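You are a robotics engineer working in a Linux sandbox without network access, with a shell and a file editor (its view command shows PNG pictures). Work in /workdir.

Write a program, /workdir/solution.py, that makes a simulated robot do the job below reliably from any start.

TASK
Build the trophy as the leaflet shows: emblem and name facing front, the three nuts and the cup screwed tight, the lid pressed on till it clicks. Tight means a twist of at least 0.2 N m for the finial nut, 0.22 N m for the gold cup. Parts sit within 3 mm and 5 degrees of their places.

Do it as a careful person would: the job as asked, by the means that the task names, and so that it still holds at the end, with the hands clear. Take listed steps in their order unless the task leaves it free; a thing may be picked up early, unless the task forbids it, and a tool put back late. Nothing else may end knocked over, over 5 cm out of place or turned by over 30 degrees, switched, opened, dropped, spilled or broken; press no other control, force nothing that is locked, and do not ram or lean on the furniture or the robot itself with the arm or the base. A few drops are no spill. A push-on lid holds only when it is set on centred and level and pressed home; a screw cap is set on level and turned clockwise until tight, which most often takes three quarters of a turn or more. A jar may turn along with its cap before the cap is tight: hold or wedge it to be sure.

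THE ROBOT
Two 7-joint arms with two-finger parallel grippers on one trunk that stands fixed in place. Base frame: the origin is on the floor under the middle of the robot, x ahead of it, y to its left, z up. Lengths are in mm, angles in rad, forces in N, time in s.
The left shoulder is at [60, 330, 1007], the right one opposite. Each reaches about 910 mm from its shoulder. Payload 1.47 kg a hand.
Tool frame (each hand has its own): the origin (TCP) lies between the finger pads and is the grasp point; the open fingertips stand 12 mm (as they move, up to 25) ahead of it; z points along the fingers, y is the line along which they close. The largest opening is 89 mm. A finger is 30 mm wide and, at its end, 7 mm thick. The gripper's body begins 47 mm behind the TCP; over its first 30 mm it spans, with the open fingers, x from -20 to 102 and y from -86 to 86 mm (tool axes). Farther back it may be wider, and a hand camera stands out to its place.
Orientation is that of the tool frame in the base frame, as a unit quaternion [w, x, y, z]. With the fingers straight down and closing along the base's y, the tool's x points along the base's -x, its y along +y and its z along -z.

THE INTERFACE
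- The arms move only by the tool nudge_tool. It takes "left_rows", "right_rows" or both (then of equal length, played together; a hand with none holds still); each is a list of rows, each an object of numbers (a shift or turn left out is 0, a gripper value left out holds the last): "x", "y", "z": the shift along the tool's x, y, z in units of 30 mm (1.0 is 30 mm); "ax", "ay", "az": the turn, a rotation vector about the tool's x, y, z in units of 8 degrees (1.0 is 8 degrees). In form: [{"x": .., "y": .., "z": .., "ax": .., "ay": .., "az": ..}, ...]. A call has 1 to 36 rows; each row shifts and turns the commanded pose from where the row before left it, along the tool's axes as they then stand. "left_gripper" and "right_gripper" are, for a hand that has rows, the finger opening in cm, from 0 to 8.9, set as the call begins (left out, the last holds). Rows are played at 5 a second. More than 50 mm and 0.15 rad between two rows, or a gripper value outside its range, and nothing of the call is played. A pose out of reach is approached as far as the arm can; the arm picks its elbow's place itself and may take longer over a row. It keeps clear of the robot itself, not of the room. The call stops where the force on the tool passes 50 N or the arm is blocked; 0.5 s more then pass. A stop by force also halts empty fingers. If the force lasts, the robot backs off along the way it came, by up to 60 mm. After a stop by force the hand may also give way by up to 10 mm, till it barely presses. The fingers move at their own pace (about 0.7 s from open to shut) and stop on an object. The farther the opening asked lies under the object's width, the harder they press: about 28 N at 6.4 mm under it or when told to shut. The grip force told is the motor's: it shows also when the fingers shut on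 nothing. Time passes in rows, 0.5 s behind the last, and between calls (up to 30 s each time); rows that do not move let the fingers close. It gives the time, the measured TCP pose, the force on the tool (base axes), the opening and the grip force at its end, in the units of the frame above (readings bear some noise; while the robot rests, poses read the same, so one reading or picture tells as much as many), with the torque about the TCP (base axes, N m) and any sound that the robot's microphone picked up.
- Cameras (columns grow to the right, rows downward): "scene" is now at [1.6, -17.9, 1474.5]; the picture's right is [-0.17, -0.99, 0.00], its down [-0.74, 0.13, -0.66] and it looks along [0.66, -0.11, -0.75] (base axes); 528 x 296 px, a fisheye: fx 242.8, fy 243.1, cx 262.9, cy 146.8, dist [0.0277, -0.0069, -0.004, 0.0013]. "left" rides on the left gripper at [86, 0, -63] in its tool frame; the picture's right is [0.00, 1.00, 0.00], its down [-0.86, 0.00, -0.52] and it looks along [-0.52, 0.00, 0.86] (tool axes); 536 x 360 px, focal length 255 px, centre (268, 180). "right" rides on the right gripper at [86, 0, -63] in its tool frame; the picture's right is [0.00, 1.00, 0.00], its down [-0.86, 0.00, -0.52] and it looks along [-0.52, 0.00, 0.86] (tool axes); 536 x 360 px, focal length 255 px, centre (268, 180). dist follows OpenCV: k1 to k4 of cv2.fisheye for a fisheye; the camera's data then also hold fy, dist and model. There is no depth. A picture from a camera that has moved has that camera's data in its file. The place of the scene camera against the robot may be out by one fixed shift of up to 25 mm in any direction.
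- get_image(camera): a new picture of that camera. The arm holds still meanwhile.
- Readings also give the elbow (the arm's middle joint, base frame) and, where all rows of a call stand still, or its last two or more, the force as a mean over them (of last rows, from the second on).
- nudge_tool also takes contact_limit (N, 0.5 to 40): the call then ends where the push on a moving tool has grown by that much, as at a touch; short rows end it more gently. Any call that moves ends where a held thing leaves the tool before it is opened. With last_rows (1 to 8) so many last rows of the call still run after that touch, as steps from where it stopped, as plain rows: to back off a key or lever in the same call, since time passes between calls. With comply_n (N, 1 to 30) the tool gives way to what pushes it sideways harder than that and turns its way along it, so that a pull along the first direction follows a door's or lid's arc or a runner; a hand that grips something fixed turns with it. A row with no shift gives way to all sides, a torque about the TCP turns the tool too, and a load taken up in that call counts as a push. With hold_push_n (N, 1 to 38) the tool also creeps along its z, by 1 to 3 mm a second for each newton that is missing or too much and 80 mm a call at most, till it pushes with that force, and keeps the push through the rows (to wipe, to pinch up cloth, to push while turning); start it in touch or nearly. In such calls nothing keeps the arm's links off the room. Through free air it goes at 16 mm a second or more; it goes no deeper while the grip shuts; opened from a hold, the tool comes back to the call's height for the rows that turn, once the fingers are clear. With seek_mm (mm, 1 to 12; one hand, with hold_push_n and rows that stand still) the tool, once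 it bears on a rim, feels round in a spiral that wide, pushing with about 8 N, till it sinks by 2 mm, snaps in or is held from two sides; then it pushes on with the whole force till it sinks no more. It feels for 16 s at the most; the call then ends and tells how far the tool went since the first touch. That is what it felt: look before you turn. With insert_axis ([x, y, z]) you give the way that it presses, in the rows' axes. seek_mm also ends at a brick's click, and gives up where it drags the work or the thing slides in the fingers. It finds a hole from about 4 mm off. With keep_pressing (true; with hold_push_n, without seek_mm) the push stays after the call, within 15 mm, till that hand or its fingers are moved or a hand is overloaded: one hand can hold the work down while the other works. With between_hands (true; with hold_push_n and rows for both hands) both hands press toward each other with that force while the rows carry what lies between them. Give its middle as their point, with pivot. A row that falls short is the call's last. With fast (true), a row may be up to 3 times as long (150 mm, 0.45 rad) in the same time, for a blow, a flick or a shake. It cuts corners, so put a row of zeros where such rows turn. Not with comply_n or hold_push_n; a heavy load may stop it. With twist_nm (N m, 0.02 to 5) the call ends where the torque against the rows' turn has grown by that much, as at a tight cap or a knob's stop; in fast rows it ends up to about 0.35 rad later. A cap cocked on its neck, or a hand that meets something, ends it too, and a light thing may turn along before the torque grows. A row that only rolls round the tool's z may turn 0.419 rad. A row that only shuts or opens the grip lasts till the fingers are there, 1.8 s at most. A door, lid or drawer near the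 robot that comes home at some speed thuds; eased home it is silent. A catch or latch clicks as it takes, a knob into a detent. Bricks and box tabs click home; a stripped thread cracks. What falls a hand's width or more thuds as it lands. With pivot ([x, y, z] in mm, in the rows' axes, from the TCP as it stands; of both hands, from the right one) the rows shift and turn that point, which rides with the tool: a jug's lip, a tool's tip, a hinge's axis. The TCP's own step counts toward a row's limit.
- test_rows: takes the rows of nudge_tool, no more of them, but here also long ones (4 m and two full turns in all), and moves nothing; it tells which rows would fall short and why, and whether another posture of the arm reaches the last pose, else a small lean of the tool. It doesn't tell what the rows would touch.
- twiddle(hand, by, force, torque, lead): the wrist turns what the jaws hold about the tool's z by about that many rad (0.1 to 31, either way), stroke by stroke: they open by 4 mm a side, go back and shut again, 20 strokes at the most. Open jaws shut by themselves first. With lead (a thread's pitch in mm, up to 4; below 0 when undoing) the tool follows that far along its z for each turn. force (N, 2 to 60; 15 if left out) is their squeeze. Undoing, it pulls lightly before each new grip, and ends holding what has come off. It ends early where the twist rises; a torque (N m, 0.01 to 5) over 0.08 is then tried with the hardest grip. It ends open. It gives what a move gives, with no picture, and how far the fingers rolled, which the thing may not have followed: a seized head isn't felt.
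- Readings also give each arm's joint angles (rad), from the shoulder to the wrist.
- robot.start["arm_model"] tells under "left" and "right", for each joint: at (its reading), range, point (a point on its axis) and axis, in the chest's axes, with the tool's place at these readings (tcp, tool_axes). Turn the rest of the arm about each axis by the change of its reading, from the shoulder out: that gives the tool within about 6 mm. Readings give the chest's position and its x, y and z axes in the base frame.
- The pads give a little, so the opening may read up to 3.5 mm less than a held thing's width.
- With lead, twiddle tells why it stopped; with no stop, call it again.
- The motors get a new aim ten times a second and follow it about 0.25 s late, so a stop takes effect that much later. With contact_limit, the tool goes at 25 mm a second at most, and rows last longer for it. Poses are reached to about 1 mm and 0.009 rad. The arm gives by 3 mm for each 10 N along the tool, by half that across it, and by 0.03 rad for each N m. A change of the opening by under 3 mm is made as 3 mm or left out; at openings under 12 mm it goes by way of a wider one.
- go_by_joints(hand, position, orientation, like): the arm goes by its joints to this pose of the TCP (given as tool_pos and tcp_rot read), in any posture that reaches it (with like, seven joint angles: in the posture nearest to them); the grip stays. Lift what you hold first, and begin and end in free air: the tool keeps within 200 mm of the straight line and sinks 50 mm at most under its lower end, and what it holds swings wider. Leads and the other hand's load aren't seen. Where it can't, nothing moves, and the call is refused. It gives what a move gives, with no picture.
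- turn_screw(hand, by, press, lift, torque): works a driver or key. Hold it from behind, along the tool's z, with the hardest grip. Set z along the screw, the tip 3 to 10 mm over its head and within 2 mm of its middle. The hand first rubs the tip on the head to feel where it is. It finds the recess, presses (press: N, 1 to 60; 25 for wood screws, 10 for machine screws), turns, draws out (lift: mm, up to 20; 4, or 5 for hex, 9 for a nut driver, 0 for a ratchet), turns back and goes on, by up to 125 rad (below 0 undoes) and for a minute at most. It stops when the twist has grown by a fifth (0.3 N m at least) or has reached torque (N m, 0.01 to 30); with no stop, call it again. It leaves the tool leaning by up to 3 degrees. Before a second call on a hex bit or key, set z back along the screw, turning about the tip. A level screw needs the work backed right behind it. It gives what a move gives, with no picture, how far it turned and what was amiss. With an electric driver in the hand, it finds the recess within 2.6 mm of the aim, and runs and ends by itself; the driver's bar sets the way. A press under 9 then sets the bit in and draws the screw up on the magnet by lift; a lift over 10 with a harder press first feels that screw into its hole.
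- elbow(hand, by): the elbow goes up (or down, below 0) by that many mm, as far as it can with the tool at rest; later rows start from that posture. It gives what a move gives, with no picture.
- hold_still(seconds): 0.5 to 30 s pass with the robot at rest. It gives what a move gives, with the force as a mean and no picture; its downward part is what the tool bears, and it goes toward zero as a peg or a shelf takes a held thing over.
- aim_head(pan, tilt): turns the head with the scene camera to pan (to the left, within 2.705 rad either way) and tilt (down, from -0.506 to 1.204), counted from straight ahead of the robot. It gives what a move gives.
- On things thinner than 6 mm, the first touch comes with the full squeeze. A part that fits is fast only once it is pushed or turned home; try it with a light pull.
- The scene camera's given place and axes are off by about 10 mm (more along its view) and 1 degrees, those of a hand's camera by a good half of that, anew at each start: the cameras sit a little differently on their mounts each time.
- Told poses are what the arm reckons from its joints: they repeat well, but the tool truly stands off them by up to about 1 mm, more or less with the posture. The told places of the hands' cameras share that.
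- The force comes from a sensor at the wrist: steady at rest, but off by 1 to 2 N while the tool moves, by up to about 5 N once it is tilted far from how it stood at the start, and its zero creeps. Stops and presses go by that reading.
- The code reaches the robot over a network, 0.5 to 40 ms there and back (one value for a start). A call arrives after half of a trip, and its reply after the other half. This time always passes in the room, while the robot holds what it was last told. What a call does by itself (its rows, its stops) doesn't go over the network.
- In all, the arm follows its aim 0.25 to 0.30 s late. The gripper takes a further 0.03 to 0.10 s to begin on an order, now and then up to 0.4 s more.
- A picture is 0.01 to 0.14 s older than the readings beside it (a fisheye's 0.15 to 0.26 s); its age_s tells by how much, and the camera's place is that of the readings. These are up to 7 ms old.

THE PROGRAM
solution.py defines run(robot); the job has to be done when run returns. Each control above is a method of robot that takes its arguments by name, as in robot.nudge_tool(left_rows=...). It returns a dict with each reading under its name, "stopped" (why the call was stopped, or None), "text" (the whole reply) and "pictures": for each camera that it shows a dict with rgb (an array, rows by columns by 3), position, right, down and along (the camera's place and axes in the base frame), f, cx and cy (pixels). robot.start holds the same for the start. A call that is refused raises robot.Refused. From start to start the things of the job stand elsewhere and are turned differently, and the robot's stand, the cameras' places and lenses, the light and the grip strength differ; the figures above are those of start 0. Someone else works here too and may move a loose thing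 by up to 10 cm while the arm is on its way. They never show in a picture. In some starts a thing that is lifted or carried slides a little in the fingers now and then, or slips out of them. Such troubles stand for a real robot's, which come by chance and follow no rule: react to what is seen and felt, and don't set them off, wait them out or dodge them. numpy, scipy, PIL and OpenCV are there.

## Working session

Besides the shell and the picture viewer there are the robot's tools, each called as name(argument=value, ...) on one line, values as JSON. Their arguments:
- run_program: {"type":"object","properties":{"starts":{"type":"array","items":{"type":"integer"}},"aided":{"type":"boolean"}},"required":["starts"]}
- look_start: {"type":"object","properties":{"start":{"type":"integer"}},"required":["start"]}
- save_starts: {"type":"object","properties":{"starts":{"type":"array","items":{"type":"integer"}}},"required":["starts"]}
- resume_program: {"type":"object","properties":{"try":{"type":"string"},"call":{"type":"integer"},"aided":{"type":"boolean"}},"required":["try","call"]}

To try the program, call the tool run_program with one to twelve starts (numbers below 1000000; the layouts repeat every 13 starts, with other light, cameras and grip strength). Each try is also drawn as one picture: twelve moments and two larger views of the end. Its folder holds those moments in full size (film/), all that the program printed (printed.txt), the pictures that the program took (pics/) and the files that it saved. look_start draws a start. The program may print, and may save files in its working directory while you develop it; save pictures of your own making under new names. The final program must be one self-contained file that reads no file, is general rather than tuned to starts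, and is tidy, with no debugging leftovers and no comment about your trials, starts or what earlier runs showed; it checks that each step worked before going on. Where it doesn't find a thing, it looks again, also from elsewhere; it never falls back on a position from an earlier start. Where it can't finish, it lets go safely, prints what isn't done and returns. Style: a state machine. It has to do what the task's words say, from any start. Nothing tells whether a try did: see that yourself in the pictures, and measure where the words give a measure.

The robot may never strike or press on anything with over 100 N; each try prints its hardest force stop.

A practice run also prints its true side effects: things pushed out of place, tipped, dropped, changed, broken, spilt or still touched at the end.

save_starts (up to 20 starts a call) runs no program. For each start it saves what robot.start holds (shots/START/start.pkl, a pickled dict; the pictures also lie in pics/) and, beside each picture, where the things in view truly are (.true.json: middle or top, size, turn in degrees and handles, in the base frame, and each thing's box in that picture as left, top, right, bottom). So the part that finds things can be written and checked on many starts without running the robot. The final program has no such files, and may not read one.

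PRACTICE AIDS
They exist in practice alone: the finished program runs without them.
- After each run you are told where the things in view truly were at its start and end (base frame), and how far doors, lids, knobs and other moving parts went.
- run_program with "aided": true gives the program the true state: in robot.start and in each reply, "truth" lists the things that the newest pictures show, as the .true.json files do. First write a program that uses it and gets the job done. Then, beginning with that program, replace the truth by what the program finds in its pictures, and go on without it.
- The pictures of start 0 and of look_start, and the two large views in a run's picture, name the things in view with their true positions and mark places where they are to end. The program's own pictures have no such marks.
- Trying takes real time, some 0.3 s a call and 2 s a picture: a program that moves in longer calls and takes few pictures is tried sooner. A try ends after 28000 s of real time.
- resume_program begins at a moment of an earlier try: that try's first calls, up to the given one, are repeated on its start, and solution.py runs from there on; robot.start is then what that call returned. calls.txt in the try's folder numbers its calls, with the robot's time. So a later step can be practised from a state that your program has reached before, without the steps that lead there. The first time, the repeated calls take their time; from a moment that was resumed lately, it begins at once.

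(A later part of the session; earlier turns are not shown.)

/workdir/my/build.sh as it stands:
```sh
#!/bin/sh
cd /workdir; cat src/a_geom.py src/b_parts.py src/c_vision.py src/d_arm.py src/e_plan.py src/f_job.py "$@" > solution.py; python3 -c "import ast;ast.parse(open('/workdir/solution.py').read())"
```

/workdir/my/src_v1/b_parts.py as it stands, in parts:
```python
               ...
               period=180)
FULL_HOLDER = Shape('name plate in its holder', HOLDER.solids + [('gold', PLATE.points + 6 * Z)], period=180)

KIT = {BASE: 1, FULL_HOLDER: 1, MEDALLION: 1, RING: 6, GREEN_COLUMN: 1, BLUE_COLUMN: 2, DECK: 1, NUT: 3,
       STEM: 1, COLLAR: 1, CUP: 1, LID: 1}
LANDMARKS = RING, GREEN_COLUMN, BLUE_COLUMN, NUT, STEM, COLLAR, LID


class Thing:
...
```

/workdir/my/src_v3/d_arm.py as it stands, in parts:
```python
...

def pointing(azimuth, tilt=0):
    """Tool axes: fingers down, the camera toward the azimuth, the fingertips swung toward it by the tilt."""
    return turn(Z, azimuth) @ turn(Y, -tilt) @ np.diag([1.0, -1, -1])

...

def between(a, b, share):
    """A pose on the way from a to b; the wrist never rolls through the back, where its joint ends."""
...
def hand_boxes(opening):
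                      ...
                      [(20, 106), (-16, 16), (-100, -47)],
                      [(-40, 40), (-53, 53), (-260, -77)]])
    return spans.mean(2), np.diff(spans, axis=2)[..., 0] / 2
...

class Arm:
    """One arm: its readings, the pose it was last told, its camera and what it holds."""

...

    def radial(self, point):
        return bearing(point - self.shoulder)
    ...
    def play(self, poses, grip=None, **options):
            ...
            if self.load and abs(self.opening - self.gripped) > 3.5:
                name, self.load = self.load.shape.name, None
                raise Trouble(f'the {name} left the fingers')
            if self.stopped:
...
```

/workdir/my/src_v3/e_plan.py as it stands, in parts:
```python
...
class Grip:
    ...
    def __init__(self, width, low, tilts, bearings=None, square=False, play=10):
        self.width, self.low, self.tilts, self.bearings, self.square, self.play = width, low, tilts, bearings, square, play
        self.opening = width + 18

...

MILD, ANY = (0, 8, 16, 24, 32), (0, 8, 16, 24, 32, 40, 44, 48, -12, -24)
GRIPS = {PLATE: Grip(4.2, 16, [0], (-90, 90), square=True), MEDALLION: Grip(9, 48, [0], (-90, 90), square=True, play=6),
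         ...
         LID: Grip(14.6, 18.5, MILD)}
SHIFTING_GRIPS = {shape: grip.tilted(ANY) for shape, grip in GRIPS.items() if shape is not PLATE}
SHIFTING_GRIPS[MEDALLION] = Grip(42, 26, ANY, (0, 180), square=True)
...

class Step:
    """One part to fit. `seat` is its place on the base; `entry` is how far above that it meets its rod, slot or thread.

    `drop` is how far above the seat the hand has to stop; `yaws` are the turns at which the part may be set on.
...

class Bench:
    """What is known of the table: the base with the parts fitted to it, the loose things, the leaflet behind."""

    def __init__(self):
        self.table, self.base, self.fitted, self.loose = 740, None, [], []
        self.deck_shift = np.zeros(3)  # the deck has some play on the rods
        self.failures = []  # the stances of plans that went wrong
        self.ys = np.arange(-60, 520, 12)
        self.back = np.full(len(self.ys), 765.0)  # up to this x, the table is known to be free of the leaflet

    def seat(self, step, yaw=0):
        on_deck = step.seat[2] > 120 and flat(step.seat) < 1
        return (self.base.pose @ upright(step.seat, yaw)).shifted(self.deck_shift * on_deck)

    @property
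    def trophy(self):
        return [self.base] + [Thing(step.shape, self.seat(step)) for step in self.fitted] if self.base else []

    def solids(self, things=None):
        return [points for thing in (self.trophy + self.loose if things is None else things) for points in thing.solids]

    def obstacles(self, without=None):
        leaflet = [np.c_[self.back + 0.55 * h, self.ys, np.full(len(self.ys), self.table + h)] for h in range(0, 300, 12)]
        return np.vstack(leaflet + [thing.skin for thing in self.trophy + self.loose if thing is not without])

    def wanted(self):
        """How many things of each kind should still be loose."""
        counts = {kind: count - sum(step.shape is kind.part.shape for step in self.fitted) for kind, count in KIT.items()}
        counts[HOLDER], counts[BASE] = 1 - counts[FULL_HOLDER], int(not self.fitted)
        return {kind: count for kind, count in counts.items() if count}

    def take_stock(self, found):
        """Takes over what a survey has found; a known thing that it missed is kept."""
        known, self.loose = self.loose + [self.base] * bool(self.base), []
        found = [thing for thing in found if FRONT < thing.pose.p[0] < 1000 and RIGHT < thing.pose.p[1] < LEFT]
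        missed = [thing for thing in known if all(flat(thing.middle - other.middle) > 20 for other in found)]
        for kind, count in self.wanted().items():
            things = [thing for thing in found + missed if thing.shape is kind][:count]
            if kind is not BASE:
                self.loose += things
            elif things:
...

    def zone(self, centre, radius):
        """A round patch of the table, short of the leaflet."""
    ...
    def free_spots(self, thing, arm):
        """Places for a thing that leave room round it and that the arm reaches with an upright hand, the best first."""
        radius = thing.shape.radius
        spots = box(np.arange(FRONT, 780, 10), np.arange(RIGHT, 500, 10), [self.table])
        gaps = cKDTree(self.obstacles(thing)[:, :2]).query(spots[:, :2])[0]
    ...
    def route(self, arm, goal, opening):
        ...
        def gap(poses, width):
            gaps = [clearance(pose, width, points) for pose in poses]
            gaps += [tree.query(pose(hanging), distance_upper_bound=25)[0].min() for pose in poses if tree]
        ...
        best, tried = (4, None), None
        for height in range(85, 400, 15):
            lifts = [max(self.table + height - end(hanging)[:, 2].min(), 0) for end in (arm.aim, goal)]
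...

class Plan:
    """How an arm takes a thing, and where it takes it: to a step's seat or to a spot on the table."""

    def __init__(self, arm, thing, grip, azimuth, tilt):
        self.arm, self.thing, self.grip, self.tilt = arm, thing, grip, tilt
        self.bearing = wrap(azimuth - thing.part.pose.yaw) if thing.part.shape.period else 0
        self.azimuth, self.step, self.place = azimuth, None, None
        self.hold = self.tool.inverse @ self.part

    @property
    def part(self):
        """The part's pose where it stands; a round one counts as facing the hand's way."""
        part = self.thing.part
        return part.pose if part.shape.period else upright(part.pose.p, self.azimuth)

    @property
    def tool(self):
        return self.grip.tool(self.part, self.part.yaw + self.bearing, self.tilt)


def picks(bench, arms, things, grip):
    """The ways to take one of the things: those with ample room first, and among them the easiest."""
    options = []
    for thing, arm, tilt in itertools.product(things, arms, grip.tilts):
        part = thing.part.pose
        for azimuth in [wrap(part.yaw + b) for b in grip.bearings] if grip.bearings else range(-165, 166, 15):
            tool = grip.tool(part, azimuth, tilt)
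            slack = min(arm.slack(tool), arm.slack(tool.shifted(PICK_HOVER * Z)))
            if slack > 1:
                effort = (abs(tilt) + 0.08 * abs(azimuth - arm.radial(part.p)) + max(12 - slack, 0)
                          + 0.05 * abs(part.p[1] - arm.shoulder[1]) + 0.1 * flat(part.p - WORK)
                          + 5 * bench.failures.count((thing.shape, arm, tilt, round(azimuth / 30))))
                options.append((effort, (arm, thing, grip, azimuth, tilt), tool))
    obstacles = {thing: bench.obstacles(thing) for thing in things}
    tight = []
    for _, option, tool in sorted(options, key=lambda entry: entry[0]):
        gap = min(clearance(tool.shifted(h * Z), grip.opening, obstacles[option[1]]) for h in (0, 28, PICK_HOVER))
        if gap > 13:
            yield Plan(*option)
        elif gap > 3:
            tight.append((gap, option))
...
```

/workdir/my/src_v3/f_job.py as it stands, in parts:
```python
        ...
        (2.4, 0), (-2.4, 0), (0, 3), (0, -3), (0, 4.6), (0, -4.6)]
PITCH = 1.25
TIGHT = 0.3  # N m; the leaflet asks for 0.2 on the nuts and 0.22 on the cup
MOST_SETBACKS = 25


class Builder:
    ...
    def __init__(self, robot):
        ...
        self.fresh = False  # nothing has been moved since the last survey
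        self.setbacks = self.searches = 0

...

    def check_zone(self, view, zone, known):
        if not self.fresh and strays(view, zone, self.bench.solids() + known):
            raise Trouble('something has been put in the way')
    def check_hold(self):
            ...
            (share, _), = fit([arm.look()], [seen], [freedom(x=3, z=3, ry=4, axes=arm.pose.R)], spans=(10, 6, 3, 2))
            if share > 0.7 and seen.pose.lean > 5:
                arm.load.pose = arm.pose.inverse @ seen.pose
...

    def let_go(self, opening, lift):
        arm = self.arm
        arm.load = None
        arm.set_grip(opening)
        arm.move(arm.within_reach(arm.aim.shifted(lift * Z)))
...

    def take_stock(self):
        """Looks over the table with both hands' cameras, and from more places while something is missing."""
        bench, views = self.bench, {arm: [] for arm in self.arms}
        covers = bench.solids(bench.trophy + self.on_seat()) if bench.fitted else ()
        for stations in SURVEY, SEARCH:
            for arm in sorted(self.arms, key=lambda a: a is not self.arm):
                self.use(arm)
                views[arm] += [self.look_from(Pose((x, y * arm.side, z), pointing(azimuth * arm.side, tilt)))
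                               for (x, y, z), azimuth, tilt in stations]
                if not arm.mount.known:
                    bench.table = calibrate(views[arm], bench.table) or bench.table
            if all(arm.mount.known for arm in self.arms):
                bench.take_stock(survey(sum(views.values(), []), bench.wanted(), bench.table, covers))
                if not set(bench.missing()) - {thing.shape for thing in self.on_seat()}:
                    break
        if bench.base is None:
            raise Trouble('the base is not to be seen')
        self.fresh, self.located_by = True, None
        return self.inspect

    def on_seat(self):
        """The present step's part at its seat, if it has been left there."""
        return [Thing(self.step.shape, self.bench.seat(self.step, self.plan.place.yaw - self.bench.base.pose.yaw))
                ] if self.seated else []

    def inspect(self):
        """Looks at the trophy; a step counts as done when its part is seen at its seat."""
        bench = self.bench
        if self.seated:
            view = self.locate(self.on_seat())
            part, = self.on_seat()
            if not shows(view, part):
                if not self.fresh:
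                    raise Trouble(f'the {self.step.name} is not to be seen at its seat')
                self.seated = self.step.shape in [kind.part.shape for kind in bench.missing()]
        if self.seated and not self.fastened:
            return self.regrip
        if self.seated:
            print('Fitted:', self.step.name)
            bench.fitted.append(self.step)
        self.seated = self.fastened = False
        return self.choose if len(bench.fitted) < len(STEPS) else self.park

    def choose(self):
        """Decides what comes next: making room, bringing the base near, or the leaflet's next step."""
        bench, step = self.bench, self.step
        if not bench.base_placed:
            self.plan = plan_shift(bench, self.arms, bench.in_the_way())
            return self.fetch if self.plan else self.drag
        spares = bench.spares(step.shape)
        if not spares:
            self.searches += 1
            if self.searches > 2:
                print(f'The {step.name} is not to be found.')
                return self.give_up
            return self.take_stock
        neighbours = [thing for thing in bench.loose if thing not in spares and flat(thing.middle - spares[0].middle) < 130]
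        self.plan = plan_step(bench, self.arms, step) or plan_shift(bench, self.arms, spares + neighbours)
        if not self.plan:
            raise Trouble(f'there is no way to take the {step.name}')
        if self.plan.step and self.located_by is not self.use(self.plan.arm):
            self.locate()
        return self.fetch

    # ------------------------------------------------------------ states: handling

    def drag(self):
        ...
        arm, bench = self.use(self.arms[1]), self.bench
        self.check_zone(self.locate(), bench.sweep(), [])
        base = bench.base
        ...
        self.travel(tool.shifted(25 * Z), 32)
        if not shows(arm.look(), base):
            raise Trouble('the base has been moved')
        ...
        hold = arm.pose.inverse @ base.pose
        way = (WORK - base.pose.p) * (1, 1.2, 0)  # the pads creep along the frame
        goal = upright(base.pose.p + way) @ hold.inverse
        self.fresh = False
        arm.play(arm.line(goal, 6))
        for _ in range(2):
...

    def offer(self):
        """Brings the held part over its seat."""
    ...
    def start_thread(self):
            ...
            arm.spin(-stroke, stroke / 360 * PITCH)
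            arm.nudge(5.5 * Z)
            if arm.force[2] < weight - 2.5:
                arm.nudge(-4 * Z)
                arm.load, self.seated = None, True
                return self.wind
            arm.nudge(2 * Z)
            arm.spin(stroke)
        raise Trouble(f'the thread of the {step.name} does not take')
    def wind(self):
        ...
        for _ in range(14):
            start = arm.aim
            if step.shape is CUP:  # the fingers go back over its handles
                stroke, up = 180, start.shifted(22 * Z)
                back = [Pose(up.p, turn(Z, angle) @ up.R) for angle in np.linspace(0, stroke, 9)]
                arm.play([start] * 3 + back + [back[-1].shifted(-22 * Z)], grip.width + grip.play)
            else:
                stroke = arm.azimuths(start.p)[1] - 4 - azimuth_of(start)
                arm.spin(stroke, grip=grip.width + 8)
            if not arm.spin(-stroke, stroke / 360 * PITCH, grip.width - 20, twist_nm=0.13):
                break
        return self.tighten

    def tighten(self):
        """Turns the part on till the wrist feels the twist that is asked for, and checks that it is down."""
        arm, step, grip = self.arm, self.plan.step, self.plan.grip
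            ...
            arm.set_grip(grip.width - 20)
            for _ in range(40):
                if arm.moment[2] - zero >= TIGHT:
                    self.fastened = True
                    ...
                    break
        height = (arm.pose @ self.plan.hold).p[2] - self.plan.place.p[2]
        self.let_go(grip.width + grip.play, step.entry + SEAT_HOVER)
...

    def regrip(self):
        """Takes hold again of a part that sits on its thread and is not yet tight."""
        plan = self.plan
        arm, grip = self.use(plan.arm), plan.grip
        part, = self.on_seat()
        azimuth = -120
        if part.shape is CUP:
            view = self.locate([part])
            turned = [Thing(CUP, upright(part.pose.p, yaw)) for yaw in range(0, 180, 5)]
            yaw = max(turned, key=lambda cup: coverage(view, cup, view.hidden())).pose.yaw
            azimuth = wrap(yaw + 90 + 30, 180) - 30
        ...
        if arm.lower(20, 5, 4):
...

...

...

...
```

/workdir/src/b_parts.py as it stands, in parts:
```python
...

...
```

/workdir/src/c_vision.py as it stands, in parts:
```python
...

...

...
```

```bash
cd /workdir; cat > my/ed.py <<'E'
def sub(f, a, b, n=1):
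    s=open(f).read(); assert s.count(a)>=1, (f,a); assert n==0 or s.count(a)==n,(f,a,s.count(a)); open(f,'w').write(s.replace(a,b))
def cut(f, a, b, new):
    s=open(f).read(); i=s.index(a); j=s.index(b,i) if b else len(s); open(f,'w').write(s[:i]+new+s[j:])
E
python3 - <<'E'
import sys; sys.path.insert(0,'my'); from ed import *
f='src/b_parts.py'
sub(f,'''    `part` is the trophy's part within it, where it is not that part itself.
''','')
sub(f,'marks=None, part=None, face','marks=None, face')
sub(f,'self.part, self.face, self.reversible = part or Thing(self, Pose()), face, reversible','self.face, self.reversible = face, reversible')
sub(f,'''    @property
    def part(self):
        return Thing(self.shape.part.shape, self.pose @ self.shape.part.pose)

''','')
cut(f,'FULL_HOLDER = ',None,'''FULL_HOLDER = Shape('name plate in its holder', HOLDER.solids + [('gold', PLATE.points + 6 * Z)], period=180)

KIT = {BASE: 1, HOLDER: 1, PLATE: 1, MEDALLION: 1, RING: 6, GREEN_COLUMN: 1, BLUE_COLUMN: 2, DECK: 1, NUT: 3,
       STEM: 1, COLLAR: 1, CUP: 1, LID: 1}
LANDMARKS = RING, GREEN_COLUMN, BLUE_COLUMN, NUT, STEM, COLLAR, LID
LAID_OUT = BASE, FULL_HOLDER, MEDALLION, DECK, CUP, *LANDMARKS  # as the things stand at first
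''')

f='src/c_vision.py'
sub(f,'gather(views, KIT, table)','gather(views, LAID_OUT, table)')
cut(f,'    if thing.pose.lean < 15:\n','    if thing.bottom < table + 2.5:','''    if thing.pose.lean < 45:
        level = table if thing.bottom < table + 4 else thing.pose.p[2]
        standing = Thing(thing.shape, upright((*thing.middle[:2], level), thing.pose.yaw))
        if thing.shape is DECK:
            standing = best_turned(standing, {blob.view: blob.blind for blob in blobs})
        standing_score = rated(standing, on_table(standing))[0]
        if standing_score > score - 0.05:
            score, thing = standing_score, standing
    if not thing.shape.period:
        thing.pose = Pose(thing.pose.p, turn(Z, bearing(thing.pose.R[:, 2])) @ turn(Y, thing.pose.lean))
''')

f='src/d_arm.py'
sub(f,'''

def pointing(''','''

class Slip(Trouble):
    """The held part has left the fingers."""


def pointing(''')
sub(f,'''def between(a, b, share):''','''def tilt_of(R):
    return math.degrees(math.atan2(R[2, 0], -R[2, 2]))


def between(a, b, share):''')
sub(f,'(-260, -77)]])','(-300, -77)]])')
sub(f,'''class Arm:
''','''def underhang(R, opening):
    """How far the hand, with these axes, reaches below its TCP; behind the fingertips, with some to spare."""
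    middles, halves = hand_boxes(opening)
    lows = middles[:, 0] * R[2, 0] + middles[:, 2] * R[2, 2] - middles[:, 1] * abs(R[2, 1]) - halves @ abs(R[2])
    return -min(lows[0], lows[2:].min() - 4)


class Arm:
''')
sub(f,'''    def radial(self, point):''','''    def room(self, pose, opening, points):
        """The least distance from the hand or the wrist to the points."""
        to_wrist = np.linalg.norm(points - self.shoulder - self.wrist(pose), axis=1).min()
        return min(clearance(pose, opening, points), to_wrist - 75)

    def radial(self, point):''')
sub(f,'''                name, self.load = self.load.shape.name, None
                raise Trouble(f'the {name} left the fingers')''','''                raise Slip(f'the {self.load.shape.name} left the fingers')''')

f='src/e_plan.py'
sub(f,'self.opening = width + 18','self.opening = min(width + 18, 89)')
sub(f,'''MILD, ANY =''','''class Clasp(Grip):
    """A way to hold a part however it lies: about a point of its axis, closing across that axis or along it.

    `lean` is how far from upright the part may be let go, and still come to stand.
    """

    def __init__(self, width, height, lean=0, bearings=range(0, 360, 15), lengthwise=False):
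        super().__init__(width, height, range(-180, 180, 10), (0, 180) if lengthwise else bearings, square=True)
        self.centre, self.lean, self.axes = height * Z, lean, turn(X, 90 * lengthwise)
        self.opening = min(width + (28 if width > 50 else 16), 89)
        aside, depth = np.array(list(itertools.product((0, 6, -6, 10, -10, 13, -13, 15, -15), (10, 7, 5, 3, 1.2)))).T
        self.offsets = np.c_[aside, 0 * aside, fingertip(width) - depth]  # where that point may lie between the pads
        self.firmness = np.minimum(16 - abs(aside), 7) + np.minimum(depth, 7)


MILD, ANY =''')
sub(f,'''for shape, grip in GRIPS.items() if shape is not PLATE}''','''for shape, grip in GRIPS.items()}''')
sub(f,'''

class Step:''','''COLUMN_CLASPS = Clasp(26, 56), Clasp(26, 42), Clasp(26, 25), Clasp(69.8, 35, lengthwise=True)
CLASPS = {PLATE: [Clasp(4.2, 26, 0, (-90, 90)), *(Clasp(80, height, 0, (0, 180)) for height in (12, 22, 29))],
          MEDALLION: [Clasp(9, 50, 0, (-90, 90)), Clasp(42, 35.7, 10, (0, 180)), Clasp(22, 9, 10, (0, 90, 180, 270))],
          RING: [Clasp(35, 6, 50), Clasp(11.7, 6, lengthwise=True)], COLLAR: [Clasp(29, 5, 50), Clasp(9.7, 5, lengthwise=True)],
          GREEN_COLUMN: COLUMN_CLASPS, BLUE_COLUMN: COLUMN_CLASPS, DECK: [Clasp(33.5, 19, 10)], NUT: [Clasp(25.7, 7, 40)],
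          STEM: [Clasp(30.8, 3, 30)], CUP: [Clasp(60.8, 56, 10), Clasp(60.8, 63, 10)],
          LID: [Clasp(60.4, 6.5, 50), Clasp(14.6, 26, 20)]}


class Step:''')
cut(f,'class Bench:','    def zone(','''class Bench:
    """What is known of the table: the base with the parts fitted to it, the loose things, the leaflet behind."""

    def __init__(self):
        self.table, self.base, self.fitted, self.loose = 740, None, [], []
        self.deck_shift = np.zeros(3)  # the deck has some play on the rods
        self.last_held = {}  # for each kind, its pose when it last left the fingers
        self.failures = []  # the stances of plans that went wrong
        self.ys = np.arange(-60, 520, 12)
        self.back = np.full(len(self.ys), 765.0)  # up to this x, the table is known to be free of the leaflet

    def seat(self, step, yaw=0):
        on_deck = step.seat[2] > 120 and flat(step.seat) < 1
        return (self.base.pose @ upright(step.seat, yaw)).shifted(self.deck_shift * on_deck)

    @property
    def trophy(self):
        return [self.base] + [Thing(step.shape, self.seat(step)) for step in self.fitted] if self.base else []

    def solids(self, things=None):
        return [points for thing in (self.trophy + self.loose if things is None else things) for points in thing.solids]

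    def obstacles(self, without=None):
        leaflet = [np.c_[self.back + 0.55 * h, self.ys, np.full(len(self.ys), self.table + h)] for h in range(0, 300, 12)]
        return np.vstack(leaflet + [thing.skin for thing in self.trophy + self.loose if thing is not without])

    def missing(self):
        """The kinds of which not every one is accounted for."""
        shapes = [thing.shape for thing in self.trophy + self.loose]
        return [kind for kind, count in KIT.items() if shapes.count(kind) < count]

    def add(self, thing):
        """Takes over a thing that has been found, if one of its kind is missing."""
        x, y, _ = thing.middle
        if thing.shape is FULL_HOLDER:
            self.add(Thing(HOLDER, thing.pose))
            self.add(Thing(PLATE, thing.pose.shifted(6 * Z)))
        elif thing.shape in self.missing() and FRONT - 15 < x < 1000 and RIGHT < y < LEFT:
            if thing.shape is PLATE and thing.pose.lean > 45 and PLATE in self.last_held:  # it topples over its long edge
                thing = max(thing, thing.flipped(X), key=lambda plate: plate.pose.R[:, 1] @ self.last_held[PLATE].R[:, 1])
            if thing.shape is BASE:
                self.base = thing
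            else:
                self.loose.append(thing)
                self.back = np.maximum(self.back, x + 25 - 0.35 * abs(self.ys - y))

    def forget(self, thing):
        self.loose = [other for other in self.loose if other is not thing]

    def review(self, views, extra):
        """Drops the things that the views no longer show, and adds the missing ones that can only stand upright."""
        known = self.trophy + extra + self.loose

        def stays(thing):
            others = [other for other in known if other is not thing and other.shape not in (BASE, DECK, HOLDER)]
            return shows(views, thing, self.solids(others))

        self.loose = list(filter(stays, self.loose))
        if self.base and not self.fitted and not extra and not stays(self.base):
            self.base = None
        kinds = [kind for kind in self.missing() if kind in (BASE, HOLDER)] if known else LAID_OUT
        for thing in survey(views, kinds, self.table, coloured_solids(self.trophy + self.loose)):
            self.add(thing)

    def resting_places(self):
        """Points just above the table, and all over the trophy."""
        table = box(np.arange(FRONT - 5, 960, 5), np.arange(RIGHT, LEFT, 5), self.table + np.array([3, 12, 21]))
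        span = np.arange(-100, 101, 5)
        return np.vstack([table, self.base.pose(box(span, span, np.arange(33, 160, 9)))])

    def spares(self, shape):
        return [thing for thing in self.loose if thing.shape is shape]

    def fallen(self):
        return [thing for thing in self.loose if thing.pose.lean > 1 or thing.pose.p[2] > self.table + 8]

    def neighbours(self, thing):
        """The loose things near this one, the nearest first."""
        others = sorted(self.loose, key=lambda other: flat(other.middle - thing.middle))
        return [other for other in others if other is not thing and flat(other.middle - thing.middle) < 130]

''')
sub(f,'''        radius = thing.shape.radius
        spots = box(np.arange(FRONT, 780, 10), np.arange(RIGHT, 500, 10), [self.table])''','''        radius = thing.shape.radius
        spots = box(np.arange(FRONT, 780, 15), np.arange(RIGHT, 500, 15), [self.table])''')
sub(f,'gaps = [clearance(pose, width, points) for pose in poses]','gaps = [arm.room(pose, width, points) for pose in poses]')
sub(f,'for height in range(85, 400, 15):','for height in range(40 if arm.load else 85, 400, 15):')
cut(f,'class Plan:',None,'''class Plan:
    """How an arm takes a thing, and where it takes it: to a step's seat, or to a spot on the table in some attitude."""

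    def __init__(self, arm, thing, grip, tool, attitude=np.eye(3)):
        self.arm, self.thing, self.grip, self.attitude = arm, thing, grip, attitude
        self.step = self.place = None
        any_way_round = not thing.shape.period and not isinstance(grip, Clasp)
        self.facing = upright((0, 0, 0), (azimuth_of(tool) - thing.pose.yaw) * any_way_round)
        self.hold = tool.inverse @ self.part
        self.stance = thing.shape, arm, round(tilt_of(tool.R) / 8), round(azimuth_of(tool) / 30)

    @property
    def part(self):
        """The part's pose where it is; a round one that stands counts as facing the hand's way."""
        return self.thing.pose @ self.facing

    @property
    def tool(self):
        return self.part @ self.hold.inverse

    @property
    def manner(self):
        """What all plans share that hold the part alike."""
        return self.arm, self.thing.shape, *np.round(self.hold.R, 2).flat


def feasible(bench, options):
    """Of the options (effort, plan), those within reach: the ones with ample room first, and among them the easiest."""
    rated = []
    for effort, plan in options:
        arm, tool = plan.arm, plan.tool
        slack = min(arm.slack(tool), arm.slack(tool.shifted(PICK_HOVER * Z)))
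        if slack > 1:
            effort += (0.08 * abs(azimuth_of(tool) - arm.radial(tool.p)) + max(12 - slack, 0)
                       + 0.05 * abs(tool.p[1] - arm.shoulder[1]) + 0.1 * flat(plan.part.p - WORK)
                       + 5 * bench.failures.count(plan.stance))
            rated.append((effort, plan))
    obstacles, tight = functools.cache(bench.obstacles), []
    for _, plan in sorted(rated, key=lambda entry: entry[0]):
        tools = [plan.tool.shifted(h * Z) for h in (0, 28, PICK_HOVER)]
        gap = min(plan.arm.room(tool, plan.grip.opening, obstacles(plan.thing)) for tool in tools)
        if gap > 13:
            yield plan
        elif gap > 3:
            tight.append((gap - bench.failures.count(plan.stance), plan))
    for _, plan in sorted(tight, key=lambda entry: -entry[0]):
        yield plan


def picks(arms, things, grip):
    """The options for taking one of these standing things."""
    for thing, arm, tilt in itertools.product(things, arms, grip.tilts):
        for azimuth in [thing.pose.yaw + b for b in grip.bearings] if grip.bearings else range(-165, 166, 15):
            yield abs(tilt), Plan(arm, thing, grip, grip.tool(thing.pose, azimuth, tilt))


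def laid(shape, spot, R):
    """The pose in which a shape with these axes touches the table at a spot."""
    return Pose(spot - R @ (Z * shape.height / 2) * (1, 1, 0) - (shape.points @ R[2]).min() * Z, R)


def rightings(bench, arms, thing, stand):
    """The options for taking a fallen thing so that it can be stood up or, if not `stand`, be laid on its side."""
    shape, skin = thing.shape, thing.skin
    for clasp in CLASPS[shape]:
        for bearing_, angle in itertools.product(clasp.bearings, clasp.tilts):
            grasp = clasp.axes @ pointing(bearing_, angle)  # the tool's axes in the part's
            first = thing.pose.R @ grasp
            if abs(first[2, 1]) > 0.55 or not -36 < tilt_of(first) < 82:
                continue
            best = np.inf, None
            for last in (pointing(0, tilt) for tilt in range(-30, 81, 10)):
                place = laid(shape, bench.table * Z, last @ grasp.T)
                if place.lean > clasp.lean + 1 if stand else not 75 < place.lean < 95:
                    continue
                clear = np.all([pose(clasp.centre)[2] - clasp.offsets @ R[2] - underhang(R, clasp.width) > bench.table + 0.5
                                for pose, R in ((thing.pose, first), (place, last))], 0)
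                if clear.any():
                    i = (clasp.firmness * clear).argmax()
                    effort = ((tilt_of(first) ** 2 + tilt_of(last) ** 2) / 150 + 0.3 * place.lean * stand
                              + 60 * abs(first[2, 1]) - 3 * clasp.firmness[i])
                    if effort < best[0]:
                        best = effort, Pose(thing.pose(clasp.centre) - first @ clasp.offsets[i], first), place.R
            if best[1] and clearance(best[1], clasp.width + 8, skin) > 0.5 and all(
                    clearance(best[1].shifted(h * Z), clasp.opening, skin) > 1.5 for h in (0, 10, 20, 35)):
                yield from ((best[0], Plan(arm, thing, clasp, *best[1:])) for arm in arms)


def landing(arm, hold, opening, places, heights, obstacles):
    """The best of these poses for a held part that has to pass through the heights above it; None if none will do."""
    best = -np.inf, None
    for place in places:
        tools = [(place @ hold.inverse).shifted(h * Z) for h in heights]
        slack = min(map(arm.slack, tools))
        if slack > 0:
            gap = min(arm.room(tool, opening, obstacles) for tool in tools)
            merit = min(gap, 12) + min(slack, 12) / 2 - 0.03 * abs(azimuth_of(tools[0]) - arm.radial(place.p))
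            if gap > 1 and merit > best[0]:
                best = merit, place
    return best[1]


def first_with_place(plans, place_for):
    """The first of the plans for which a place is found; None if there is none."""
    failed = set()
    for plan in plans:
        if plan.manner not in failed:
            plan.place = place_for(plan)
            if plan.place:
                return plan
            failed.add(plan.manner)
    return None


def plan_step(bench, arms, step):
    """A plan that takes a spare part straight to the step's seat."""
    grip, seats = GRIPS[step.shape], [bench.seat(step, yaw) for yaw in step.yaws]

    def seat_for(plan):
        plan.step = step
        if step.finish == 'screw' and plan.hold.inverse.yaw + step.yaws[0] < 0:
            return None  # the wrist would have no room left to turn
        return landing(plan.arm, plan.hold, grip.width + grip.play, seats, (step.drop, step.entry + SEAT_HOVER),
                       bench.obstacles(plan.thing))

    return first_with_place(feasible(bench, picks(arms, bench.spares(step.shape), grip)), seat_for)


def spot_for(bench, arms, plan):
    """Where the plan's part can be set down, handy for its own step; None if there is no such place."""
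    arm, thing, righting = plan.arm, plan.thing, isinstance(plan.grip, Clasp)
    home = arms[1] if thing.shape in (DECK, NUT, STEM, COLLAR, CUP, LID) else arms[0]
    obstacles = bench.obstacles(thing)
    for reach in [home] + [arm] * (righting and arm is not home):
        for spot in itertools.islice(bench.free_spots(thing, reach), 50):
            yaws = range(-180, 180, 20)
            if Pose(R=plan.attitude).lean > 60:
                yaws = [arm.radial(spot) + aside - bearing(plan.attitude[:, 2]) for aside in (-70, -40, 40, 70)]
            places = [laid(thing.shape, spot, turn(Z, yaw) @ plan.attitude) for yaw in yaws]
            place = landing(arm, plan.hold, plan.grip.opening, places, (0, PICK_HOVER), obstacles)
            if place:
                return place
    return None


def plan_shift(bench, arms, things):
    """A plan that sets one of these standing things down at a handier place."""
    plans = (plan for thing in things if thing.shape in SHIFTING_GRIPS and thing not in bench.fallen()
             for plan in feasible(bench, picks(arms, [thing], SHIFTING_GRIPS[thing.shape])))
    return first_with_place(plans, functools.partial(spot_for, bench, arms))


def plan_righting(bench, arms, thing):
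    """A plan that stands a fallen thing up, or else lays it down so that it can be stood up next."""
    plans = (plan for stand in (True, False) for plan in feasible(bench, rightings(bench, arms, thing, stand)))
    return first_with_place(plans, functools.partial(spot_for, bench, arms))
''')
sub(f,'''for shape, grip in GRIPS.items()}''','''for shape, grip in GRIPS.items() if shape is not PLATE}''')
E
```

```text
(no output)
```

```bash
cd /workdir; python3 - <<'E'
import sys; sys.path.insert(0,'my'); from ed import *
f='src/f_job.py'
sub(f,'''TIGHT = 0.3  # N m; the leaflet asks for 0.2 on the nuts and 0.22 on the cup
MOST_SETBACKS = 25
''','''CUP_TWIST = 0.3  # N m; the task asks for 0.22
NUT_TWISTS = 0.3, 0.3, 0.25, 0.25, 0.22, 0.22  # it asks for 0.2; weak fingers slip on the nut before the higher ones
MOST_DETOURS = 50
''')
cut(f,'        self.setbacks = self.searches = 0','    @property\n    def step','''        self.detours = self.searches = 0

    def run(self):
        state = self.ready
        while state:
            try:
                state = state()
            except (Trouble, self.robot.Refused) as trouble:
                print('Setback:', trouble)
                self.detours += 1
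                state = self.lose if isinstance(trouble, Slip) else self.recover
                if self.detours > MOST_DETOURS:
                    state = self.give_up

''')
sub(f,'''    def check_zone(self, view, zone, known):
        if not self.fresh and strays(view, zone, self.bench.solids() + known):''','''    def seek(self, spot, expected=()):
        """Takes a close look at a spot from three sides; says whether one of the missing things is there."""
        bench = self.bench
        arm = self.use(min(self.arms, key=lambda a: flat(spot - a.shoulder) - 60 * (a is self.arm)))
        known = bench.trophy + self.on_seat() + bench.loose
        axes = [pointing(arm.radial(spot) + aside, tilt) for aside, tilt in ((-115, 0), (0, 8), (115, 0))]
        if azimuth_of(arm.aim) > arm.radial(spot):
            axes.reverse()
        bench.passing = list(expected)
        views = [self.look_from(Pose(spot - R @ (-13, 0, 100), R)) for R in axes]
        bench.passing = []
        thing = examine(views, spot, bench.missing(), known, bench.table)
        return thing is not None and bench.add(thing)

    def check_zone(self, view, zone):
        if not self.fresh and strays(view, zone, self.bench.solids()):''')
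sub(f,'self.check_zone(self.locate(), bench.sweep(), [])','self.check_zone(self.locate(), bench.sweep())')
sub(f,'''            if share > 0.7 and seen.pose.lean > 5:''','''            if share > 0.7 and np.linalg.norm(rotvec(seen.pose.R.T @ arm.held.pose.R)) > math.radians(5):''')
sub(f,'''    def let_go(self, opening, lift):
        arm = self.arm
        arm.load = None
''','''    def withstands_pull(self, weight, by):
        """Pulls lightly on the gripped part; says whether it is fast."""
        self.arm.nudge(by * Z)
        fast = self.arm.force[2] < weight - 2.5
        self.arm.nudge((-4 if fast else 2) * Z)
        return fast

    def let_go(self, opening, lift):
        arm = self.arm
        if arm.load:
            self.bench.last_held[arm.load.shape], arm.load = arm.held.pose, None
''')
cut(f,'    def take_stock(self):','    def on_seat(self):','''    def take_stock(self):
        """Looks over the table with both hands' cameras, and from more places while something is missing."""
        bench, views = self.bench, []
        for stations in SURVEY, SEARCH:
            for arm in sorted(self.arms, key=lambda a: a is not self.arm):
                self.use(arm)
                views += [self.look_from(Pose((x, y * arm.side, z), pointing(azimuth * arm.side, tilt)))
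                          for (x, y, z), azimuth, tilt in stations]
                if not arm.mount.known:
                    bench.table = calibrate([view for view in views if view.mount is arm.mount], bench.table) or bench.table
            if all(arm.mount.known for arm in self.arms):
                bench.review(views, self.on_seat())
            if bench.base and bench.lacking():
                for spot in clues(views, bench.trophy + self.on_seat() + bench.loose, bench.resting_places())[:4]:
                    if bench.lacking() and all(flat(spot - thing.middle) > 15 for thing in bench.fallen()):
                        self.seek(spot)
            if not bench.lacking():
                break
        if bench.base is None:
            raise Trouble('the base is not to be seen')
        self.fresh, self.located_by = True, None
        return self.inspect

''')
cut(f,'    def inspect(self):','    # ------------------------------------------------------------ states: handling','''    def inspect(self):
        """Looks at the trophy; a step counts as done when its part is seen at its seat."""
        bench = self.bench
        self.seated = self.seated and self.step.shape in bench.missing()
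        if self.seated and not shows([self.locate(self.on_seat())], *self.on_seat(), least=1 if self.fastened else 1.15):
            if not self.fresh:
                raise Trouble(f'the {self.step.name} is not to be seen at its seat')
            self.seated = self.fastened
        if self.seated and not self.fastened and self.step.finish in ('screw', 'press'):
            return self.regrip
        if self.seated:
            print('Fitted:', self.step.name)
            bench.fitted.append(self.step)
        self.seated = self.fastened = False
        return self.choose if len(bench.fitted) < len(STEPS) else self.park

    def choose(self):
        """Decides what comes next: standing up what has fallen, making room, bringing the base near, or the next step."""
        bench, arms, step = self.bench, self.arms, self.step
        if self.detours > MOST_DETOURS:
            return self.give_up
        for thing in bench.fallen():
            self.plan = plan_righting(bench, arms, thing) or plan_shift(bench, arms, bench.neighbours(thing))
            if self.plan:
                return self.fetch
        if not bench.base_placed:
            self.plan = plan_shift(bench, arms, bench.in_the_way())
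            return self.fetch if self.plan else self.drag
        spares = [thing for thing in bench.spares(step.shape) if thing not in bench.fallen()]
        if not spares:
            self.searches += 1
            if self.searches > 3:
                print(f'The {step.name} is not to be found, or cannot be taken where it lies.')
                return self.give_up
            return self.take_stock
        self.plan = (plan_step(bench, arms, step, spares) or plan_shift(bench, arms, spares)
                     or plan_righting(bench, arms, spares[0]) or plan_shift(bench, arms, bench.neighbours(spares[0])))
        if not self.plan:
            raise Trouble(f'there is no way to take the {step.name}')
        if self.plan.step and self.located_by is not self.use(self.plan.arm):
            self.locate()
        return self.fetch

''')
sub(f,'if not shows(arm.look(), base):','if not shows([arm.look()], base):')
cut(f,'        arm.play(arm.line(goal, 6))','    def offer(self):','''        if arm.play(arm.line(goal, 6)):
            for _ in range(2):
                arm.nudge(np.clip(goal.p - arm.pose.p, -6, 6) * (1, 1, 0))
        arm.nudge(arm.pose.p - arm.aim.p)
        base.pose = (arm.pose @ hold).shifted((WORK - base.pose.p - way) * (1, 1, 0) * share)
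        base.pose = upright((*base.pose.p[:2], bench.table), base.pose.yaw)
        self.let_go(32, 25)
        self.detours += 1
        self.locate()
        return self.choose

    def fetch(self):
        """Takes the planned thing off the table."""
        plan, bench = self.plan, self.bench
        arm, thing, grip = self.use(plan.arm), plan.thing, plan.grip
        self.travel(plan.tool.shifted(PICK_HOVER * Z), grip.opening)
        view = arm.look()
        if not shows([view], thing):
            raise Trouble(f'the {thing.shape.name} is not where it was')
        self.check_zone(view, bench.zone(thing.middle, thing.shape.radius + 45))
        tool, self.fresh = plan.tool, False
        arm.move(tool.shifted(40 * Z))
        arm.lower(arm.pose.p[2] - tool.p[2], 5, 5)
        if arm.pose.p[2] > tool.p[2] + 3:
            raise Trouble(f'the fingers met something on their way down to the {thing.shape.name}')
        arm.set_grip(grip.width - 8)
        if abs(arm.opening - grip.width) > 2.8:
            raise Trouble(f'the fingers missed the {thing.shape.name}')
        hold = arm.pose.inverse @ plan.part
        arm.take(Thing(thing.shape, Pose((hold.p[0], plan.hold.p[1], hold.p[2]), plan.hold.R if grip.square else hold.R)))
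        bench.forget(thing)
        arm.move(arm.aim.shifted(40 * Z))
        return self.offer if plan.step else self.set_down

    def set_down(self):
        """Puts the held part on the table, and looks how it has come to rest."""
        arm = self.arm
        self.detours += 1
        self.travel(self.over_place(PICK_HOVER))
        self.check_hold()
        arm.move(self.over_place(25))
        if not arm.lower(35, 4, 3) or self.above_place() > 12:
            raise Trouble(f'the {arm.load.shape.name} did not come to rest')
        thing = arm.held
        self.let_go(self.plan.grip.opening, PICK_HOVER)
        if not self.seek(thing.middle, [thing]):
            raise Trouble(f'the {thing.shape.name} is not where it was set down')
        return self.choose

''')
sub(f,'''        base.pose = (arm.pose @ hold).shifted((WORK - base.pose.p - way) * (1, 1, 0) * share)
        base.pose = upright((*base.pose.p[:2], bench.table), base.pose.yaw)
''','''        moved = arm.pose @ hold
        base.pose = upright(base.pose.p + (moved.p - base.pose.p) * (1, 1 / CREEP, 0), moved.yaw)
''')
sub(f,'''        way = (WORK - base.pose.p) * (1, 1.2, 0)  # the pads creep along the frame
        goal = upright(base.pose.p + way) @ hold.inverse''','''        goal = upright(base.pose.p + (WORK - base.pose.p) * (1, CREEP, 0)) @ hold.inverse''')
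sub(f,'PITCH = 1.25\n','PITCH = 1.25\nCREEP = 1.2  # dragged sideways, the base lags: the pads creep along its frame\n')
sub(f,'''            arm.nudge(5.5 * Z)
            if arm.force[2] < weight - 2.5:
                arm.nudge(-4 * Z)
                arm.load, self.seated = None, True
                return self.wind
            arm.nudge(2 * Z)
''','''            if self.withstands_pull(weight, 5.5):
                arm.load, self.seated = None, True
                return self.wind
''')
cut(f,'''            for _ in range(40):
                if arm.moment''','        height = (arm.pose @','''            start = arm.aim
            arm.play([Pose(start.p, turn(Z, -angle) @ start.R) for angle in range(3, 70, 3)], twist_nm=0.1)
            for _ in range(30):
                self.fastened = arm.moment[2] - zero >= CUP_TWIST
                if self.fastened:
                    break
                arm.spin(-1.5)
        else:
            for twist in NUT_TWISTS:
                arm.twiddle(by=1, force=25, torque=twist, lead=PITCH)
                self.fastened = 'torque asked for' in arm.stopped
                if self.fastened:
                    break
''')
cut(f,'    def regrip(self):','    def park(self):','''    def regrip(self):
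        """Takes hold again of a part that sits at its seat and is not yet fastened; a loose one is set on anew."""
        plan = self.plan
        arm, grip = self.use(plan.arm), plan.grip
        part, = self.on_seat()
        azimuth = -120
        if part.shape is CUP:
            view = self.locate([part])
            turned = [Thing(CUP, upright(part.pose.p, yaw)) for yaw in range(0, 180, 5)]
            yaw = max(turned, key=lambda cup: coverage(cup, {view: view.hidden()})).pose.yaw
            azimuth = wrap(yaw + 90 + 30, 180) - 30
        tool = arm.within_reach(grip.tool(part.pose.shifted(2 * Z), azimuth, 0))
        if part.shape is LID:
            tool = (plan.place @ plan.hold.inverse).shifted(2 * Z)
        self.travel(tool.shifted(20 * Z), grip.width + grip.play)
        self.fresh = False
        if arm.lower(20, 5, 4):
            raise Trouble(f'the fingers do not get down beside the {plan.step.name}')
        weight = arm.force[2]
        arm.set_grip(grip.width - 8)
        self.seated = abs(arm.opening - grip.width) < 4
        if not self.seated:
            raise Trouble(f'the {plan.step.name} is not at its seat')
        if self.withstands_pull(weight, 4):
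            return self.press if part.shape is LID else self.wind
        arm.take(Thing(part.shape, plan.hold))
        self.seated = False
        raise Trouble(f'the {plan.step.name} lay loose on its seat')

    # ------------------------------------------------------------ states: mending and ending

    def lose(self):
        """Opens the hand that a part has slipped from. Just over its seat, the part may have dropped onto that."""
        plan = self.plan
        self.seated = bool(plan.step) and flat(self.arm.held.pose.p - plan.place.p) < 15
        self.let_go(plan.grip.width + plan.grip.play, 10)
        return self.take_stock

    def recover(self):
        """Takes a held part back to where it was; with empty hands, looks at everything anew."""
        arm, bench, plan = self.arm, self.bench, self.plan
        if plan:
            bench.failures.append(plan.stance)
        if arm.load:
            if flat(arm.held.pose.p - plan.place.p) < 30:
                clear = plan.step.entry + SEAT_HOVER if plan.step else PICK_HOVER
                arm.move(arm.aim.shifted(max(clear - self.above_place(), 0) * Z))
            tried = flat(plan.place.p - plan.part.p) < 1
            plan.place = tried and spot_for(bench, self.arms, plan) or plan.part
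            plan.step, self.located_by = None, None
            return self.set_down
        arm.set_grip(max(arm.opening + 10, plan.grip.width + plan.grip.play if plan else 0))
        if arm.contorted:
            arm.play(arm.line(Pose((*arm.pose.p[:2], bench.table + 400), arm.pose.R), 25))
            arm.go_by_joints(arm.rest.shifted(100 * Z))
        if plan:
            bench.doubt(plan.thing)
        return self.take_stock

''')
f='src/d_arm.py'
sub(f,'''    @property
    def held(self):''','''    def take(self, load):
        self.load, self.gripped = load, self.opening

    @property
    def held(self):''')
f='src/e_plan.py'
sub(f,'''        self.last_held = {}''','''        self.passing = []  # things that are about where they are taken to be, and have yet to be looked at
        self.last_held = {}''')
sub(f,'''        return np.vstack(leaflet + [thing.skin for thing in self.trophy + self.loose if thing is not without])''',
'''        return np.vstack(leaflet + [thing.skin for thing in self.trophy + self.loose + self.passing if thing is not without])''')
cut(f,'    def add(self, thing):','    def review(','''    def lacking(self):
        return [kind for kind in self.missing() if kind is not HOLDER]

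    def add(self, thing):
        """Takes over a thing that has been found; says whether one of its kind was missing."""
        x, y, _ = thing.middle
        if thing.shape is FULL_HOLDER:
            return self.add(Thing(HOLDER, thing.pose)) and self.add(Thing(PLATE, thing.pose.shifted(6 * Z)))
        if thing.shape not in self.missing() or not (FRONT - 15 < x < 1000 and RIGHT < y < LEFT):
            return False
        if thing.shape is PLATE and thing.pose.lean > 45 and PLATE in self.last_held:  # it topples over its long edge
            thing = max(thing, thing.flipped(X), key=lambda plate: plate.pose.R[:, 1] @ self.last_held[PLATE].R[:, 1])
        if thing.shape is BASE:
            self.base = thing
        else:
            self.loose.append(thing)
            self.back = np.maximum(self.back, x + 25 - 0.35 * abs(self.ys - y))
        return True

    def forget(self, thing):
        self.loose = [other for other in self.loose if other is not thing]

    def doubt(self, thing):
        """Has a loose thing looked for anew."""
        if thing in self.loose:
            self.forget(thing)
            self.passing = [thing]

''')
sub(f,'def plan_step(bench, arms, step):','def plan_step(bench, arms, step, spares):')
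sub(f,'picks(arms, bench.spares(step.shape), grip)','picks(arms, spares, grip)')
f='src/f_job.py'
sub(f,'''        bench.passing = list(expected)
        views = [self.look_from(Pose(spot - R @ (-13, 0, 100), R)) for R in axes]
        bench.passing = []
        thing = examine(views, spot, bench.missing(), known, bench.table)
''','''        views = [self.look_from(Pose(spot - R @ (-13, 0, 100), R)) for R in axes]
        thing = examine(views, spot, bench.lacking(), known, bench.table)
''')
sub(f,'def seek(self, spot, expected=()):','def seek(self, spot):')
sub(f,'''        thing = arm.held
        self.let_go(self.plan.grip.opening, PICK_HOVER)
        if not self.seek(thing.middle, [thing]):''','''        thing, = self.bench.passing = [arm.held]
        self.let_go(self.plan.grip.opening, PICK_HOVER)
        if not self.seek(thing.middle):''')
sub(f,'''        bench, arms, step = self.bench, self.arms, self.step
''','''        bench, arms, step = self.bench, self.arms, self.step
        bench.passing = []
''')
E
grep -n "\.part\b" src/*.py | grep -v "plan.part\|self.part" ; grep -n "wanted\|FULL_HOLDER" src/*.py
```

```text
src/b_parts.py:90:FULL_HOLDER = Shape('name plate in its holder', HOLDER.solids + [('gold', PLATE.points + 6 * Z)], period=180)
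src/b_parts.py:95:LAID_OUT = BASE, FULL_HOLDER, MEDALLION, DECK, CUP, *LANDMARKS  # as the things stand at first
src/e_plan.py:132:        if thing.shape is FULL_HOLDER:
```

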